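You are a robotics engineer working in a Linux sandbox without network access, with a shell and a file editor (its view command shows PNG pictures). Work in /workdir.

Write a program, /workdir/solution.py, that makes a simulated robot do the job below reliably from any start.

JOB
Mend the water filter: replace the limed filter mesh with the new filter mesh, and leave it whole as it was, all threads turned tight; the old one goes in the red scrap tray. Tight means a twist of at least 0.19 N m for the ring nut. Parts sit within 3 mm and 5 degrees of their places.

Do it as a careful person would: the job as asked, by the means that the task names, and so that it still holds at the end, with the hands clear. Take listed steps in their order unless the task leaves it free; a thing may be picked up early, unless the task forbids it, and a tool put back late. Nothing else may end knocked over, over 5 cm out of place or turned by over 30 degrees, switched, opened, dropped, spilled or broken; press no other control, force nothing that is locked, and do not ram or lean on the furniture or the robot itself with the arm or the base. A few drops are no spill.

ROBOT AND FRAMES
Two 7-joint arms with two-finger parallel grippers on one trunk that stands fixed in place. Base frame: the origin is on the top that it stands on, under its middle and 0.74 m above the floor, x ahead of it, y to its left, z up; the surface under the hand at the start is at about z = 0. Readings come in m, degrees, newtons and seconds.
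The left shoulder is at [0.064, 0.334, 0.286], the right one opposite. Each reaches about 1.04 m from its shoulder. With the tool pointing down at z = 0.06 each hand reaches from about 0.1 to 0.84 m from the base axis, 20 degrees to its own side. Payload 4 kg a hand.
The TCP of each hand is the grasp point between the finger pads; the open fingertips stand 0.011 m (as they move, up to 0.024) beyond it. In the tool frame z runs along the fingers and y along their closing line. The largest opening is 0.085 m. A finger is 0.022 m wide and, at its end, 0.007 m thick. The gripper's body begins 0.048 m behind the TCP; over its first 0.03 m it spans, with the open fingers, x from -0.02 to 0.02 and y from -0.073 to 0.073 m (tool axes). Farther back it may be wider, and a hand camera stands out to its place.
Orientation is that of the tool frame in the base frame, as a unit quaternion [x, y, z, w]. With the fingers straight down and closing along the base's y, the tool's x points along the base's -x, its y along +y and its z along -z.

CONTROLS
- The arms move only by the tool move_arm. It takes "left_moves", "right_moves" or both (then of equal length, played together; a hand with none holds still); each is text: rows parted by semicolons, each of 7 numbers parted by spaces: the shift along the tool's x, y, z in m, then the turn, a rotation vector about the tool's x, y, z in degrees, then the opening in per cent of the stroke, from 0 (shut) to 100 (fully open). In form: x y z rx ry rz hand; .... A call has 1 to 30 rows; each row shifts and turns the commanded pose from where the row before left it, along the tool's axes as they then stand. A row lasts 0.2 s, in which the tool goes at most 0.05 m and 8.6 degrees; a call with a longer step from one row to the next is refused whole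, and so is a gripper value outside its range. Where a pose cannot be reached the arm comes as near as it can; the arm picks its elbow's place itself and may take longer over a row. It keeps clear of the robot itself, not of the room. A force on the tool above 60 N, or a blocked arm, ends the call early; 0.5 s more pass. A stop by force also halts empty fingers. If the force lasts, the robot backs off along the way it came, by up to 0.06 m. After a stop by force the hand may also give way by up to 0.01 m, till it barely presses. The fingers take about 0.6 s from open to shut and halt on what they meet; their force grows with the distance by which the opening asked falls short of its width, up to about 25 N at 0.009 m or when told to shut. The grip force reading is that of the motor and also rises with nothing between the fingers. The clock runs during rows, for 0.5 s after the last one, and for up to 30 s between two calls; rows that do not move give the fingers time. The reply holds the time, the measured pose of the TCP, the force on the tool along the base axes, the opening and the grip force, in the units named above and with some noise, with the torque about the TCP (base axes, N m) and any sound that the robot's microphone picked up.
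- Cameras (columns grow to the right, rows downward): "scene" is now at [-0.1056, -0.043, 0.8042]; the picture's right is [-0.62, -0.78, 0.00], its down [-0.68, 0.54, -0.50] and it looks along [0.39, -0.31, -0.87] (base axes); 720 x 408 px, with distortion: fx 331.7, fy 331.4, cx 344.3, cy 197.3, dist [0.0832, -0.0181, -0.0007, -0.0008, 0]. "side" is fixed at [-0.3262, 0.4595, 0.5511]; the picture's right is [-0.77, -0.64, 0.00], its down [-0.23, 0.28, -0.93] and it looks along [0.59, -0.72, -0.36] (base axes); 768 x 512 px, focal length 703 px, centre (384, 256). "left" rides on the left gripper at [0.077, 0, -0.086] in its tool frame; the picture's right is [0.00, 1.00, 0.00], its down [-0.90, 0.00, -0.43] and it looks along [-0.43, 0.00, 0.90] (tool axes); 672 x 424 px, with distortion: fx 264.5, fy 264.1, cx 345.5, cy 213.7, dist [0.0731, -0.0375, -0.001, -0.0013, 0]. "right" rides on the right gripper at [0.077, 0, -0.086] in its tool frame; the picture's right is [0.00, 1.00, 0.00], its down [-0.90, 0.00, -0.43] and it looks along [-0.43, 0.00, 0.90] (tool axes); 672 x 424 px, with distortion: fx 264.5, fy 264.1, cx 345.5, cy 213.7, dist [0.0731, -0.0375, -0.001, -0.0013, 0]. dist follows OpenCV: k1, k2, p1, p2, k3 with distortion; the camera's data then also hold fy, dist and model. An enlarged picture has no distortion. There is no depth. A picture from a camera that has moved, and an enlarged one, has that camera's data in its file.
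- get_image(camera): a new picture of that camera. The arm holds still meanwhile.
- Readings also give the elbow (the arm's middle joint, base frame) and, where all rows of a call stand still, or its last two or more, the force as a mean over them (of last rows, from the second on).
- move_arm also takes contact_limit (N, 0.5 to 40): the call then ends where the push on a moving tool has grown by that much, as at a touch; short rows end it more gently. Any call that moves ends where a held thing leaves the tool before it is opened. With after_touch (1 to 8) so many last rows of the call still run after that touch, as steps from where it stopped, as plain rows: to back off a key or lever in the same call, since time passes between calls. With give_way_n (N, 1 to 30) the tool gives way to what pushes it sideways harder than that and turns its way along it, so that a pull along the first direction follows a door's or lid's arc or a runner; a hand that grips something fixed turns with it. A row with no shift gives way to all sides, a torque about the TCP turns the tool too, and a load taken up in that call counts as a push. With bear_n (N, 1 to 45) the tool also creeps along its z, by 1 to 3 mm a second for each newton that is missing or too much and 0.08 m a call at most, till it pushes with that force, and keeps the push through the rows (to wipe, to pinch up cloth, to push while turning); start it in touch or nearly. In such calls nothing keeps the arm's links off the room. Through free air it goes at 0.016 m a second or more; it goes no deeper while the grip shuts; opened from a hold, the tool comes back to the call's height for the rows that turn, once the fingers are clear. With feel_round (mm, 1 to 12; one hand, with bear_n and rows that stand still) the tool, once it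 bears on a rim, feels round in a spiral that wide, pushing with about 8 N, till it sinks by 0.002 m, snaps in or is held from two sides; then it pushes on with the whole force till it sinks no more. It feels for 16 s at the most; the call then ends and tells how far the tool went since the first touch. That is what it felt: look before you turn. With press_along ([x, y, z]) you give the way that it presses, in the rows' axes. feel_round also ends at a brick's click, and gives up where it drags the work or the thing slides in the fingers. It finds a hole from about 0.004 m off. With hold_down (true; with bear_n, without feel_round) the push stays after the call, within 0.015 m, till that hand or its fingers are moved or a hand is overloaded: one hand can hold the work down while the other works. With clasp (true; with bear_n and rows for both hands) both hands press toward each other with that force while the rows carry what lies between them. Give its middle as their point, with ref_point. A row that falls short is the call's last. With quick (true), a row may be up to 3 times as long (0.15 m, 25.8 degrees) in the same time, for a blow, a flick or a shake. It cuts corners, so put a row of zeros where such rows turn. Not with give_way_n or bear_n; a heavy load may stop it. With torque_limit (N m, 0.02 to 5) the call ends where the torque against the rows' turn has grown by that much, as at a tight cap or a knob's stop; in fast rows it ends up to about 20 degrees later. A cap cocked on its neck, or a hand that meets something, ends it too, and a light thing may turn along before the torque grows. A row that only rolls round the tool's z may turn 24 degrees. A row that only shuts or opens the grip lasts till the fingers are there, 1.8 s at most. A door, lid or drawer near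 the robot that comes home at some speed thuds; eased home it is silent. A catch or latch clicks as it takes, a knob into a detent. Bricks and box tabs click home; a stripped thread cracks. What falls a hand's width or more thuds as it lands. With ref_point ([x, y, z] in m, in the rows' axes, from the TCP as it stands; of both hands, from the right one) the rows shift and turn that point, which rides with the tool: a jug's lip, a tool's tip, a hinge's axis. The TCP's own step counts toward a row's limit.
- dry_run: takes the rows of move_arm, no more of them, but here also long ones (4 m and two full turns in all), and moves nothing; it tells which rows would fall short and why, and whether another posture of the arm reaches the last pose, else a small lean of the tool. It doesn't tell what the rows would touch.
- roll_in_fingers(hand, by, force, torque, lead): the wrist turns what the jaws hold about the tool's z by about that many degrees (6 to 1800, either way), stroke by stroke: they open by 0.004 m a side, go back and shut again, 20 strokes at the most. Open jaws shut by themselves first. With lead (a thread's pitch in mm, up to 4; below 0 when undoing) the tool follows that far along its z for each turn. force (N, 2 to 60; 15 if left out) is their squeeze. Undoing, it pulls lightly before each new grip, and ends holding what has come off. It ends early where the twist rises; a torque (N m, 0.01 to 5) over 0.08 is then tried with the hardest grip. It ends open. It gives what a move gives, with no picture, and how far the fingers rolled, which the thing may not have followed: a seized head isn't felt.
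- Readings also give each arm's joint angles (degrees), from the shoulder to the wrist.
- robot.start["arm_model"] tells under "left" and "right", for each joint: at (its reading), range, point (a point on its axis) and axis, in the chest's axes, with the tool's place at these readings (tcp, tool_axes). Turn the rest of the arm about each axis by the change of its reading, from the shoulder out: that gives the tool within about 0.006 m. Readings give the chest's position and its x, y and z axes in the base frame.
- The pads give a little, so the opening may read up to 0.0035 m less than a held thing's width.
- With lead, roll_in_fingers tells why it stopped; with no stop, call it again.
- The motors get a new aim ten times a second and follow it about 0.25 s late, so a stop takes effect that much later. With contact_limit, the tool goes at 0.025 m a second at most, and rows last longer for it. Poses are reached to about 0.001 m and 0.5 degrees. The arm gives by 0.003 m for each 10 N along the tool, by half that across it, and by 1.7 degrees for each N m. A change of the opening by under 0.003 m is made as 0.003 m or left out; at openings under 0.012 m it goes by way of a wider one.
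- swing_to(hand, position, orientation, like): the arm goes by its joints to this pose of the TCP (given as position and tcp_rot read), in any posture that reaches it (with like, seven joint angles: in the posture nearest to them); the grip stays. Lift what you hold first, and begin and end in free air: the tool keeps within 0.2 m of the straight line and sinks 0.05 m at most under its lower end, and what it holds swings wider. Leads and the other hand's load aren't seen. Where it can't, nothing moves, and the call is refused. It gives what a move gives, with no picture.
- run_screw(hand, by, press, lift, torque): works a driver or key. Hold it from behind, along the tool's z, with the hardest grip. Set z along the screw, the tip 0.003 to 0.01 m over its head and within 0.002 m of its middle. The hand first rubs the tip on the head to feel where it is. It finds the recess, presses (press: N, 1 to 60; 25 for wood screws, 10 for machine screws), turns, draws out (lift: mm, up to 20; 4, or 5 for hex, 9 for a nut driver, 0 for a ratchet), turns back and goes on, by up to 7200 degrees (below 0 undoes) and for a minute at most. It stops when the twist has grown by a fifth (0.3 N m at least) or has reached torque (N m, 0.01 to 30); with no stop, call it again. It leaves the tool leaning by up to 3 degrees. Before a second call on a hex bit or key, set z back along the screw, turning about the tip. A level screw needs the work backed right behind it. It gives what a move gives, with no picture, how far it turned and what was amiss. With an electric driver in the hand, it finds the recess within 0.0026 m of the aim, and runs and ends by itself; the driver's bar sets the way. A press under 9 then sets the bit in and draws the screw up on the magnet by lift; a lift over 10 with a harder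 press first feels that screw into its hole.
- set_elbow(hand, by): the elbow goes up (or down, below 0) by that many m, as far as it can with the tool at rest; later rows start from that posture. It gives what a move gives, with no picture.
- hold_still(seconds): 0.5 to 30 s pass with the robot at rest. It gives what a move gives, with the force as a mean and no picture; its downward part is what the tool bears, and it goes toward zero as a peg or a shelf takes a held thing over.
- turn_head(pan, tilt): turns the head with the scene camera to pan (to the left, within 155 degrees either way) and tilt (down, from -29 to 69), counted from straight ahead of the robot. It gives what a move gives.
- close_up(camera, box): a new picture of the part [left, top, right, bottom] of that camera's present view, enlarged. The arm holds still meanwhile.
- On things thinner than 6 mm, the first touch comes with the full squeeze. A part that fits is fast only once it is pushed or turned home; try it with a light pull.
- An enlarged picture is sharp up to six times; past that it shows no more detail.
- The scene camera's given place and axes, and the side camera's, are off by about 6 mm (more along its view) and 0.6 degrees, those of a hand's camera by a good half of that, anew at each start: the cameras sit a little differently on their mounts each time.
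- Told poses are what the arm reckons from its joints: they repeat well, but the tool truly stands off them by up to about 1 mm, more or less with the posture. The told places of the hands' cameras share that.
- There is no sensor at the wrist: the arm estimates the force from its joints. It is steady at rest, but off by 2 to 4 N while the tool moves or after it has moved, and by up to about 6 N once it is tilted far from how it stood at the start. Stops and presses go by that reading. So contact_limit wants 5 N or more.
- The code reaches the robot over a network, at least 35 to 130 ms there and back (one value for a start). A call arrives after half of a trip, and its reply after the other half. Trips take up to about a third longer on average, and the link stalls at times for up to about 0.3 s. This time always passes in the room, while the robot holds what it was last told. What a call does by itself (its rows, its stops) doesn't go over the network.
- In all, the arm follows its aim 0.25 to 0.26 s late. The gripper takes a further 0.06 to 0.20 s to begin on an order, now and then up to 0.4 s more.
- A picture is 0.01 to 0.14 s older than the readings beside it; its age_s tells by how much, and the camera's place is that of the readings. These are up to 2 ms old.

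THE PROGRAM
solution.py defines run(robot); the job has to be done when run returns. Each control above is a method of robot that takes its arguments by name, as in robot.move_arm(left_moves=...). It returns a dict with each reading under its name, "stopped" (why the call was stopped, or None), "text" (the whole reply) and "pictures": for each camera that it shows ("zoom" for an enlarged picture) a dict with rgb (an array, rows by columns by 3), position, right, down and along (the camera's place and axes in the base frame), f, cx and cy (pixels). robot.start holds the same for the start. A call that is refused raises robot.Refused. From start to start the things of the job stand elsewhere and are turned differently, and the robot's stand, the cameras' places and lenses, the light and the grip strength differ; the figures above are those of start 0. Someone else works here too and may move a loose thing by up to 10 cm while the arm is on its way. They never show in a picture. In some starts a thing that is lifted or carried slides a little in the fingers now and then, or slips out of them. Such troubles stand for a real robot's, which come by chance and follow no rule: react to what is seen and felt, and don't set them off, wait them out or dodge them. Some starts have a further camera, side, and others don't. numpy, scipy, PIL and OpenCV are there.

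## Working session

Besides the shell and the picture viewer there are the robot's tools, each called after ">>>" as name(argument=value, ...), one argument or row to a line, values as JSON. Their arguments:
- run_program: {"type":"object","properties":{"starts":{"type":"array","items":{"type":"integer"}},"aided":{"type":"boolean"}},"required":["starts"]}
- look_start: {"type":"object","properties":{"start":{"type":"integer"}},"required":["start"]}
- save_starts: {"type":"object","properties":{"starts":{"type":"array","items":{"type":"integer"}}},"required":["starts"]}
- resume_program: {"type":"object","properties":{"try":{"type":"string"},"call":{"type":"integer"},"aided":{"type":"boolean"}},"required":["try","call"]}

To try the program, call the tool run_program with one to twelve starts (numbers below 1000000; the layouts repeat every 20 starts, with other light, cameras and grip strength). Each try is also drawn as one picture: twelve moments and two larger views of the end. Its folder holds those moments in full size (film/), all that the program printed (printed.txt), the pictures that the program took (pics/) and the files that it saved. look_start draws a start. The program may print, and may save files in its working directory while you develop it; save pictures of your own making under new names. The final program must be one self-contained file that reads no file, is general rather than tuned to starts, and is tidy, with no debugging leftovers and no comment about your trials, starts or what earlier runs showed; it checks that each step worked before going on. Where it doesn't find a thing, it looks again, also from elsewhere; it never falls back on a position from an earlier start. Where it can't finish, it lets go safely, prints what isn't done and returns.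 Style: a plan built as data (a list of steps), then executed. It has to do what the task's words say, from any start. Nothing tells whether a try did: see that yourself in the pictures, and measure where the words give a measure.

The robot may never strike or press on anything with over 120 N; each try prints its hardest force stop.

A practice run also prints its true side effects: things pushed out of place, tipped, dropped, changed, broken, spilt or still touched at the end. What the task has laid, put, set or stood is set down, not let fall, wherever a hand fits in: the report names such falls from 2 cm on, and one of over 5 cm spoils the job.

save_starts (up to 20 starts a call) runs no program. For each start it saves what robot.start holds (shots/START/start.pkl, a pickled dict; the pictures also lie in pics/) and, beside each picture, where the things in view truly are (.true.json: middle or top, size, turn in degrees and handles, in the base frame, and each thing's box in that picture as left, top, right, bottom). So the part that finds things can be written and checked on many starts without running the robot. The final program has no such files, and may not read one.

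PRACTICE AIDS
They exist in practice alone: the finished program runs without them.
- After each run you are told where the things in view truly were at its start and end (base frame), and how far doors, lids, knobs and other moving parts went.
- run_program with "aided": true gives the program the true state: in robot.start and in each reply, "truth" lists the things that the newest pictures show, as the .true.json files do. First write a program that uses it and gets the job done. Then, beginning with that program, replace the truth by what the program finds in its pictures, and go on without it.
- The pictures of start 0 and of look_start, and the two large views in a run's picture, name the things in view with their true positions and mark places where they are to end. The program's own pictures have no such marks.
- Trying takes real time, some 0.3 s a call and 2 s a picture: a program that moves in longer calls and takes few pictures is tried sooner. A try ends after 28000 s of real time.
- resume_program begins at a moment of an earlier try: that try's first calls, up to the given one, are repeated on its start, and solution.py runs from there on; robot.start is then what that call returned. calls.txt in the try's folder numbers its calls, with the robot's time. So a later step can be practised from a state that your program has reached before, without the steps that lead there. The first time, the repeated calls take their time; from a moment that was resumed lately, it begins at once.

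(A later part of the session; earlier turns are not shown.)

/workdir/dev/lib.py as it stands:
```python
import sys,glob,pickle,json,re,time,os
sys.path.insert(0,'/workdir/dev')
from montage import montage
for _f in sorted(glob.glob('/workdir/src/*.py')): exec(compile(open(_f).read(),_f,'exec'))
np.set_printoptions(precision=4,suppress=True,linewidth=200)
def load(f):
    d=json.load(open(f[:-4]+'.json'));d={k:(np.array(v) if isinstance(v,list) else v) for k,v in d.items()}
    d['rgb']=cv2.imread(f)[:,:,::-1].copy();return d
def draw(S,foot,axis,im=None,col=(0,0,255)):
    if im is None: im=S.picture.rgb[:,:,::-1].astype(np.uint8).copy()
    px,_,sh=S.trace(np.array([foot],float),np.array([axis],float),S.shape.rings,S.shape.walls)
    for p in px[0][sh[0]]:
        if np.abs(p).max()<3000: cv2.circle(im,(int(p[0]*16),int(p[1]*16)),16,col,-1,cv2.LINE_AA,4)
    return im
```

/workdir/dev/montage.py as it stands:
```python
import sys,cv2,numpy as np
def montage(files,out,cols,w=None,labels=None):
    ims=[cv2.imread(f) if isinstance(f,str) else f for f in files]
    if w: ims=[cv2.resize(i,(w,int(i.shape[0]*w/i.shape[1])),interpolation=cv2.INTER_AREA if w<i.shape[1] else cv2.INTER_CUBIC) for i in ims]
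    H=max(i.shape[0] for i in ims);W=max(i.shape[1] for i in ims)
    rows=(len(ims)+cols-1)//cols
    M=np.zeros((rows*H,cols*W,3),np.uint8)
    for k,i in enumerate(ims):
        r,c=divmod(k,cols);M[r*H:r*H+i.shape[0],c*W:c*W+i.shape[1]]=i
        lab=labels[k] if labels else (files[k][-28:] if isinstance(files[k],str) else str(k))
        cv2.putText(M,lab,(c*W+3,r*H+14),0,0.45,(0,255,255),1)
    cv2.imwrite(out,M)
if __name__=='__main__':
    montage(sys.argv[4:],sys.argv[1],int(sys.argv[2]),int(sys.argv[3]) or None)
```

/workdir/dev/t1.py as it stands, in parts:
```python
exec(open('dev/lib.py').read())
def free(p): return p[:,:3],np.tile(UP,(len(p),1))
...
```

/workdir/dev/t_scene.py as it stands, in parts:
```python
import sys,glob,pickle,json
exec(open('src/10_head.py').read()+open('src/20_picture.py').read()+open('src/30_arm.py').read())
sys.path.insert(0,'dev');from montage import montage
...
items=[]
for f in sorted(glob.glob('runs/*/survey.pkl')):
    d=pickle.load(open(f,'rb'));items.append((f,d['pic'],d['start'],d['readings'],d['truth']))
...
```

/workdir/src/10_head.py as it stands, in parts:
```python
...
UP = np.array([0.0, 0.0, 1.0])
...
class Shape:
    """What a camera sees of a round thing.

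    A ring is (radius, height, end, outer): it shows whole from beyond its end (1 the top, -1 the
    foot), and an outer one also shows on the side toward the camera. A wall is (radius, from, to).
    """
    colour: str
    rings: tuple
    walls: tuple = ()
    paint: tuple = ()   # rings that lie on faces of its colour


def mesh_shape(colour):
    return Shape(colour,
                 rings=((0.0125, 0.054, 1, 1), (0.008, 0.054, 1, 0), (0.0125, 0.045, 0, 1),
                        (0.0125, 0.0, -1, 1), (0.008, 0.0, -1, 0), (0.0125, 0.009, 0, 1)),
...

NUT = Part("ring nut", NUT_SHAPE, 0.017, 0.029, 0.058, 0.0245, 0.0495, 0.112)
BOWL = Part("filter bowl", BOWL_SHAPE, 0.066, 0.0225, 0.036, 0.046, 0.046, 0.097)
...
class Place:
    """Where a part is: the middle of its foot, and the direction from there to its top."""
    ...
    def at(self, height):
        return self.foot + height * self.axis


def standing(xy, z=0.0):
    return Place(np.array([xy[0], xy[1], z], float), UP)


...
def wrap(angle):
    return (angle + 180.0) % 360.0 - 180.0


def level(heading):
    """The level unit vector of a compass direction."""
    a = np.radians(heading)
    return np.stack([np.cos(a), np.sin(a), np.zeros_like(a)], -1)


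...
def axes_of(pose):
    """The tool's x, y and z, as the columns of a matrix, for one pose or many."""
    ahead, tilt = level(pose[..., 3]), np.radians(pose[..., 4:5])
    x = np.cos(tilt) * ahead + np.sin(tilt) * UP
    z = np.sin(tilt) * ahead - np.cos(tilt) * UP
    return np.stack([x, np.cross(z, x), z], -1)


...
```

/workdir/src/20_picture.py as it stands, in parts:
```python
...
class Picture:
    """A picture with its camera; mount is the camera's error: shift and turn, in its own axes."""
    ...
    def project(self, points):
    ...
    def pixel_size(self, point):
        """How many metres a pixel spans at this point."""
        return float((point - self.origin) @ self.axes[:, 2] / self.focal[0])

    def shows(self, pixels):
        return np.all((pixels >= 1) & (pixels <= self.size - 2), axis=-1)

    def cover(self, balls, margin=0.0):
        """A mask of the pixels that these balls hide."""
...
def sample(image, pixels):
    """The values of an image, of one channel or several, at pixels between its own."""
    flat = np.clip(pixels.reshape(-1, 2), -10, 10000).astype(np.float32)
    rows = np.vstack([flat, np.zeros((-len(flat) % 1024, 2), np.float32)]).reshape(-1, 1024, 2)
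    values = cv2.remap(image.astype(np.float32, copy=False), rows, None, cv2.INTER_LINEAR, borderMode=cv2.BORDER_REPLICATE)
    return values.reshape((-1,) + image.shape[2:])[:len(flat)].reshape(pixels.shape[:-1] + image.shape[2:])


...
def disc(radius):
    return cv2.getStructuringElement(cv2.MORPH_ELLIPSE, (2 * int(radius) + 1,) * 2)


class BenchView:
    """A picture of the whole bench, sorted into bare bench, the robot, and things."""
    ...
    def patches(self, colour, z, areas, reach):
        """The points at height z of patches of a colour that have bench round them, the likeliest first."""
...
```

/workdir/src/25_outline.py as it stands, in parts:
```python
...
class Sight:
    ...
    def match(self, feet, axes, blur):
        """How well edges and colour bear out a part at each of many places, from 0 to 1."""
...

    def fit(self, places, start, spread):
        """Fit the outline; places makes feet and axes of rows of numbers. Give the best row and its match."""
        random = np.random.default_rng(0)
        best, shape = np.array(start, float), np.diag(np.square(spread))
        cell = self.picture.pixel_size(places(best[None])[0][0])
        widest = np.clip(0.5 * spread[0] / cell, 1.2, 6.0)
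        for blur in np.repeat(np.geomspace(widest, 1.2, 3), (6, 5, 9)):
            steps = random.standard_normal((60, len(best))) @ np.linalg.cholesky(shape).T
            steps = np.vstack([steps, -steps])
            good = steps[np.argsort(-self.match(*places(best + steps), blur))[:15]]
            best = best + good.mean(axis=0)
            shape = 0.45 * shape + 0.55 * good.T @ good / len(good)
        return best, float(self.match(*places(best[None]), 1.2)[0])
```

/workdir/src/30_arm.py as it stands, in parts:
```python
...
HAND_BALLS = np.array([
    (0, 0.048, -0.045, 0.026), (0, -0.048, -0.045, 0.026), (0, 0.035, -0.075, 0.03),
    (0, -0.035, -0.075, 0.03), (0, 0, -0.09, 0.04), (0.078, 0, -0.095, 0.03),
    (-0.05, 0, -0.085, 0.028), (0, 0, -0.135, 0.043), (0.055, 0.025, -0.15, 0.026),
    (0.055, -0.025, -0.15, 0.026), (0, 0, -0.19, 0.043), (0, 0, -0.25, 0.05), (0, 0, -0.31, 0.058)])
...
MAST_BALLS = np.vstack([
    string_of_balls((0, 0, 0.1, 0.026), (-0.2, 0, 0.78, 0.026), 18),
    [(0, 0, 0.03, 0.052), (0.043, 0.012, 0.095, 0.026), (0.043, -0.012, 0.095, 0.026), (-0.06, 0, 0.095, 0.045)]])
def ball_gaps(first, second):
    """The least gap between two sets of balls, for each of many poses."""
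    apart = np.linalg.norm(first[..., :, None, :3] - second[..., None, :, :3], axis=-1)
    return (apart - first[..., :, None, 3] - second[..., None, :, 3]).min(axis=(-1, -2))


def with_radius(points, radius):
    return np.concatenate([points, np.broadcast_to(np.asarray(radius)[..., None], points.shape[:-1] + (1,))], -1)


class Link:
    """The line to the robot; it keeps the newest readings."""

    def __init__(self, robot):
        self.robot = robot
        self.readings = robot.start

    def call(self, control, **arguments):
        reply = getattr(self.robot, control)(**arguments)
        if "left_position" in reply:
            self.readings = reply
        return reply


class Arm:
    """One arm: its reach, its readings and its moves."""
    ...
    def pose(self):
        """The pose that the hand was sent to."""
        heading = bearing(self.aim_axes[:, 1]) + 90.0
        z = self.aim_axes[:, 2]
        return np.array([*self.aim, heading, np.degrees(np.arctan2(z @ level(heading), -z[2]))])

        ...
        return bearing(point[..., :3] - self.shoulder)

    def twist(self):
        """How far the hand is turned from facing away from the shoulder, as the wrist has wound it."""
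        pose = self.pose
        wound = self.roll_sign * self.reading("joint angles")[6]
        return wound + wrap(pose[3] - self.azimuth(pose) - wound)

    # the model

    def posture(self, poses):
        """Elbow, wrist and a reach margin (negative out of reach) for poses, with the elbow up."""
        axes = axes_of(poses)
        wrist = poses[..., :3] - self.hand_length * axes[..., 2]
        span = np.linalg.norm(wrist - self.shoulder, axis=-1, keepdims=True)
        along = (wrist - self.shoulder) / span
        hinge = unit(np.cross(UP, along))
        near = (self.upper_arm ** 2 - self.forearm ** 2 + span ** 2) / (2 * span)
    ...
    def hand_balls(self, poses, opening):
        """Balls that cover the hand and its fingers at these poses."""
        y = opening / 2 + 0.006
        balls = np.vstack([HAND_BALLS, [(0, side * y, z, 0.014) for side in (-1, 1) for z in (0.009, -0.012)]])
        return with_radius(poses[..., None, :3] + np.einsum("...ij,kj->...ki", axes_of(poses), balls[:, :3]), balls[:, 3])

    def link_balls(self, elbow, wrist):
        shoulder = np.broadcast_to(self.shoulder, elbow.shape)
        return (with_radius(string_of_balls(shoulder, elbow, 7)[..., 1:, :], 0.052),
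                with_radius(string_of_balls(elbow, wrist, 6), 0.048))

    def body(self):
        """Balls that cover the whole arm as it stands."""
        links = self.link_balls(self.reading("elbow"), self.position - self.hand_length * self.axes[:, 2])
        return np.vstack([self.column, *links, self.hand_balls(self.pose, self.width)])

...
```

View /workdir/view/a.png

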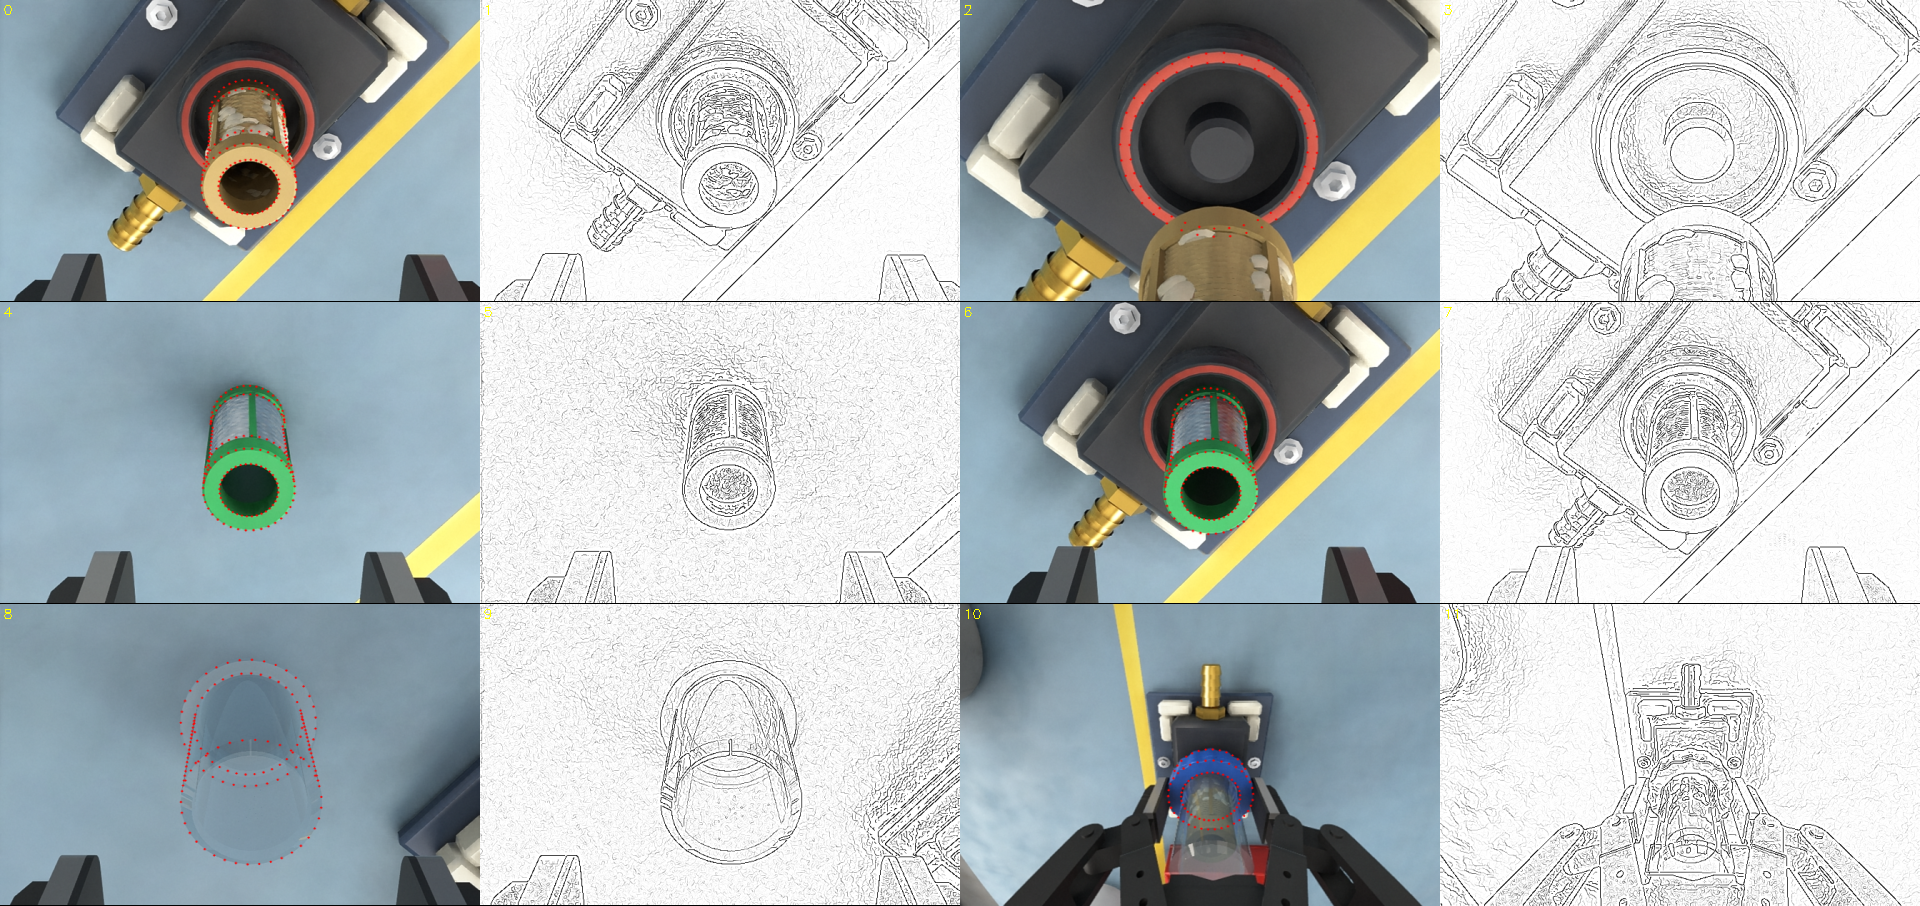

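```bash
cd /workdir && python3 - <<'E'
s=open('src/25_outline.py').read()
i=s.index('    def fit(self, places')
s=s[:i]+'''    def fit(self, place, reach, shifts=np.eye(3), turns=()):
        """Shift and turn the outline from a place till it fits best; give that place and its match."""
        middle = self.shape.middle
        freedom = np.array([(*way, 0, 0, 0) for way in shifts] + [(0, 0, 0, *way / 0.025) for way in turns])

        def places(rows):
            moves = rows @ freedom
            axes = Rotation.from_rotvec(moves[:, 3:]).apply(place.axis)
            return place.at(middle) + moves[:, :3] - middle * axes, axes

        random = np.random.default_rng(0)
        best, spread = np.zeros(len(freedom)), np.eye(len(freedom)) * reach ** 2
        widest = np.clip(0.4 * reach / self.picture.pixel_size(place.at(middle)), 1.2, 6.0)
        for blur in np.repeat(np.geomspace(widest, 1.2, 3), (6, 5, 9)):
            steps = random.standard_normal((60, len(best))) @ np.linalg.cholesky(spread).T
            steps = np.vstack([steps, -steps])
            good = steps[np.argsort(-self.match(*places(best + steps), blur))[:15]]
            best = best + good.mean(axis=0)
            spread = 0.45 * spread + 0.55 * good.T @ good / len(good)
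        feet, axes = places(best[None])
        return Place(feet[0], axes[0]), float(self.match(feet, axes, 1.2)[0])
'''
open('src/25_outline.py','w').write(s)
s=open('src/10_head.py').read()
s=s.replace('''    paint: tuple = ()   # rings that lie on faces of its colour
''','''    paint: tuple = ()   # rings that lie on faces of its colour

    @property
    def middle(self):
        return max(ring[1] for ring in self.rings) / 2
''')
s=s.replace('0.058, 0.0245, 0.0495','0.058, 0.0235, 0.0495')
s=s.replace('''        return self.foot + height * self.axis
''','''        return self.foot + height * self.axis

    @property
    def upright(self):
        return self.axis[2] > 0.9
''')
open('src/10_head.py','w').write(s)
E
cat > src/40_room.py <<'E'


# ---------------------------------------------------------------------------- finding a way

class Room:
    """What the arms must keep clear of, and the ways between."""

    CELL = 0.01
    CORNER = np.array([-0.3, -0.9, 0.0])
    CELLS = (150, 180, 48)
    TALLEST = 0.28      # taken for whatever hides the bench up to this height

    def __init__(self, arms, view, known):
        """Whatever is neither bare bench, nor the robot, nor one of the known things, is in the way."""
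        self.arms = arms
        picture = view.picture
        blocked = ~(view.bare | view.robot | picture.cover(np.vstack([fill(post) for post in known]), 0.015))
        blocked = cv2.morphologyEx(blocked.astype(np.uint8), cv2.MORPH_OPEN, disc(2))
        points = self.CORNER + self.CELL * np.moveaxis(np.indices(self.CELLS), 0, -1)
        low = points[:, :, :int(self.TALLEST / self.CELL) + 1]
        pixels = picture.project(low)
        solid = (sample(blocked, pixels) > 0.5) | ~picture.shows(pixels)
        solid[..., 1:] |= sample(view.robot, pixels[:, :, 1:]) > 0.5
        solid &= np.linalg.norm(low[..., :2], axis=-1) > 0.12
        free = np.ones(self.CELLS, bool)
        free[..., :low.shape[2]] = ~np.cumprod(solid, axis=-1).astype(bool)
        self.distance = (ndimage.distance_transform_edt(free) - 0.5).astype(np.float32) * self.CELL
        plain = picture.shows(pixels[:, :, 0]) & (sample(view.plain & ~view.robot, pixels[:, :, 0]) > 0.5)
        self.spots = points[:, :, 0][ndimage.distance_transform_edt(plain) * self.CELL > 0.04]

    def gap_to_things(self, balls, posts):
        """The least gap from sets of balls to the things on the bench; a post is (x, y, radius, height)."""
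        cells = np.moveaxis((balls[..., :3] - self.CORNER) / self.CELL, -1, 0)
        gaps = ndimage.map_coordinates(self.distance, cells, order=1, mode="nearest")
        for x, y, radius, height in posts:
            aside = np.hypot(balls[..., 0] - x, balls[..., 1] - y) - radius
            gaps = np.minimum(gaps, np.hypot(np.maximum(aside, 0.0), np.maximum(balls[..., 2] - height, 0.0)))
        return (gaps - balls[..., 3]).min(axis=-1)

    def gap(self, arm, poses, opening, posts, load=np.zeros((0, 4))):
        """The least room that an arm has at each pose; negative where it touches or cannot reach."""
        elbow, wrist, reach = arm.posture(poses)
        upper_arm, forearm = arm.link_balls(elbow, wrist)
        hand = arm.hand_balls(poses, opening)
        above_bench = (hand[..., :len(HAND_BALLS), 2] - hand[..., :len(HAND_BALLS), 3]).min(axis=-1)
        hand = np.concatenate([hand, carried(poses, load)], -2)
        whole = np.concatenate([hand, upper_arm, forearm], -2)
        others = np.vstack([MAST_BALLS] + [other.body() for other in self.arms if other is not arm])
        return np.min([3.0 * reach, above_bench, self.gap_to_things(whole, posts), ball_gaps(whole, others),
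                       ball_gaps(hand, arm.column), ball_gaps(hand, upper_arm)], axis=0)

    def routes(self, arm, goal, opening, posts, load):
        """Ways from where the hand is to a pose, the lowest and most direct first."""
        start, end = arm.polar(arm.pose, arm.twist()), arm.polar(goal)
        needed = min(0.018, *self.gap(arm, np.array([arm.pose, goal]), opening, posts, load) - 0.002)
        lowest = max(start[2], end[2])
        ways = [[start, end]]
        for height in [lowest] + [z for z in np.arange(0.12, 0.45, 0.03) if z > lowest]:
            lifted, hovering = np.array([start, end]) * (1, 1, 0, 1, 1) + (0, 0, height, 0, 0)
            ways.append([start, lifted, hovering, end])
            for radius in (0.4, 0.3, 0.52):
                out, over = np.array([lifted, hovering]) * (0, 1, 1, 1, 1) + (radius, 0, 0, 0, 0)
                ways.append([start, lifted, out, over, hovering, end])
                ways.append([start, lifted, out * (1, 1, 1, 0, 0), over * (1, 1, 1, 0, 0), hovering, end])
        for way in ways:
            poses = arm.sweep(way)
            if self.gap(arm, poses, opening, posts, load).min() > needed:
                yield poses


def fill(post):
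    """Balls that fill a post."""
    x, y, radius, height = post
    size = min(radius, height / 2)
    rim = (x, y, 0.0) + (radius - size) * level(np.arange(0.0, 360.0, 12.0))
    return np.vstack([with_radius(np.vstack([rim, (rim + rim.mean(axis=0)) / 2, (x, y, 0.0)]) + z * UP, size)
                      for z in np.linspace(size / 2, height - size / 2, 4)])
E
python3 - <<'E'
s=open('/workdir/src/30_arm.py').read()
s=s.replace('''class Link:''','''def carried(poses, balls):
    """Balls of the tool frame, as they lie in the base frame at these poses."""
    return with_radius(poses[..., None, :3] + np.einsum("...ij,kj->...ki", axes_of(poses), balls[:, :3]), balls[:, 3])


class Link:''')
s=s.replace('''        balls = np.vstack([HAND_BALLS, [(0, side * y, z, 0.014) for side in (-1, 1) for z in (0.009, -0.012)]])
        return with_radius(poses[..., None, :3] + np.einsum("...ij,kj->...ki", axes_of(poses), balls[:, :3]), balls[:, 3])
''','''        return carried(poses, np.vstack([HAND_BALLS, [(0, side * y, z, 0.013) for side in (-1, 1) for z in (0.006, -0.012)]]))
''')
s=s.replace('''    # the model
''','''    def polar(self, pose, twist=None):
        """A pose as the arm sees it from its shoulder: radius, azimuth, height, twist and tilt."""
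        azimuth = self.azimuth(pose)
        twist = wrap(pose[3] - azimuth) if twist is None else twist
        return np.array([np.linalg.norm(pose[:2] - self.shoulder[:2]), azimuth, pose[2], twist, pose[4]])

    def unpolar(self, keys):
        radius, azimuth, height, twist, tilt = np.moveaxis(np.asarray(keys, float), -1, 0)
        xy = self.shoulder[:2] + radius[..., None] * level(azimuth)[..., :2]
        return np.concatenate([xy, np.stack([height, azimuth + twist, tilt], -1)], -1)

    def sweep(self, keys):
        """Poses, a row apart, that swing round the shoulder through these polar keys and pause at each."""
        poses = []
        for start, end in zip(keys, keys[1:]):
            radius, azimuth, height, twist, tilt = end - start
            length = np.linalg.norm([radius, np.radians(azimuth) * max(start[0], end[0]), height])
            count = int(max(length / 0.028, np.hypot(azimuth + twist, tilt) / 7.0)) + 1
            poses.append(self.unpolar(start + (end - start) * np.minimum(np.arange(1, count + 2) / count, 1.0)[:, None]))
        return np.vstack(poses)

    # the model
''')
open('/workdir/src/30_arm.py','w').write(s)
E
cat > dev/t_room.py <<'E'
exec(open('dev/lib.py').read())
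class R: pass
ims=[];labs=[]
for f in sorted(glob.glob('runs/*/survey.pkl')):
    d=pickle.load(open(f,'rb'));r=R();r.start=d['start'];link=Link(r);link.readings=d['readings']
    arms=[Arm(link,s) for s in('left','right')]
    P=Picture(d['pic']);v=BenchView(P,np.vstack([a.body() for a in arms]+[MAST_BALLS]))
    n=v.patches('blue',.04,(6e-4,5e-3),.1)[0].mean(0);m=v.patches('green',.04,(8e-5,1.8e-3),.045)[0].mean(0);t=v.patches('red',.02,(3e-3,4e-2),.125)[0].mean(0)
    posts=[(*n[:2],.085,.04),(*n[:2],.03,.112),(*m[:2],.0125,.054),(*t[:2],.095,.035)]
    t0=time.time();room=Room(arms,v,posts);print(f,time.time()-t0)
    h=(room.distance<0).sum(-1)
    im=cv2.applyColorMap((h*8).astype(np.uint8),cv2.COLORMAP_JET);im[h==0]=40
    c=((room.spots-room.CORNER)/.01).round().astype(int);im[c[:,0],c[:,1]]=120
    im=cv2.resize(im,None,fx=3,fy=3,interpolation=0)
    for x,y,rr,hh in posts+[(.06,.33,.05,0),(.06,-.33,.05,0),(0,0,.05,0)]: cv2.circle(im,(int((y+.905)*300),int((x+.305)*300)),int(rr*300),(255,255,255),1)
    ims.append(im[::-1,::-1].copy());labs.append(f)
montage(ims,'view/a.png',4,480,labs)
E
python3 dev/t_room.py | tail -3
```

```text
runs/011_start4/survey.pkl 0.21433782577514648
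runs/011_start6/survey.pkl 0.17766189575195312
runs/011_start8/survey.pkl 0.17907261848449707
```

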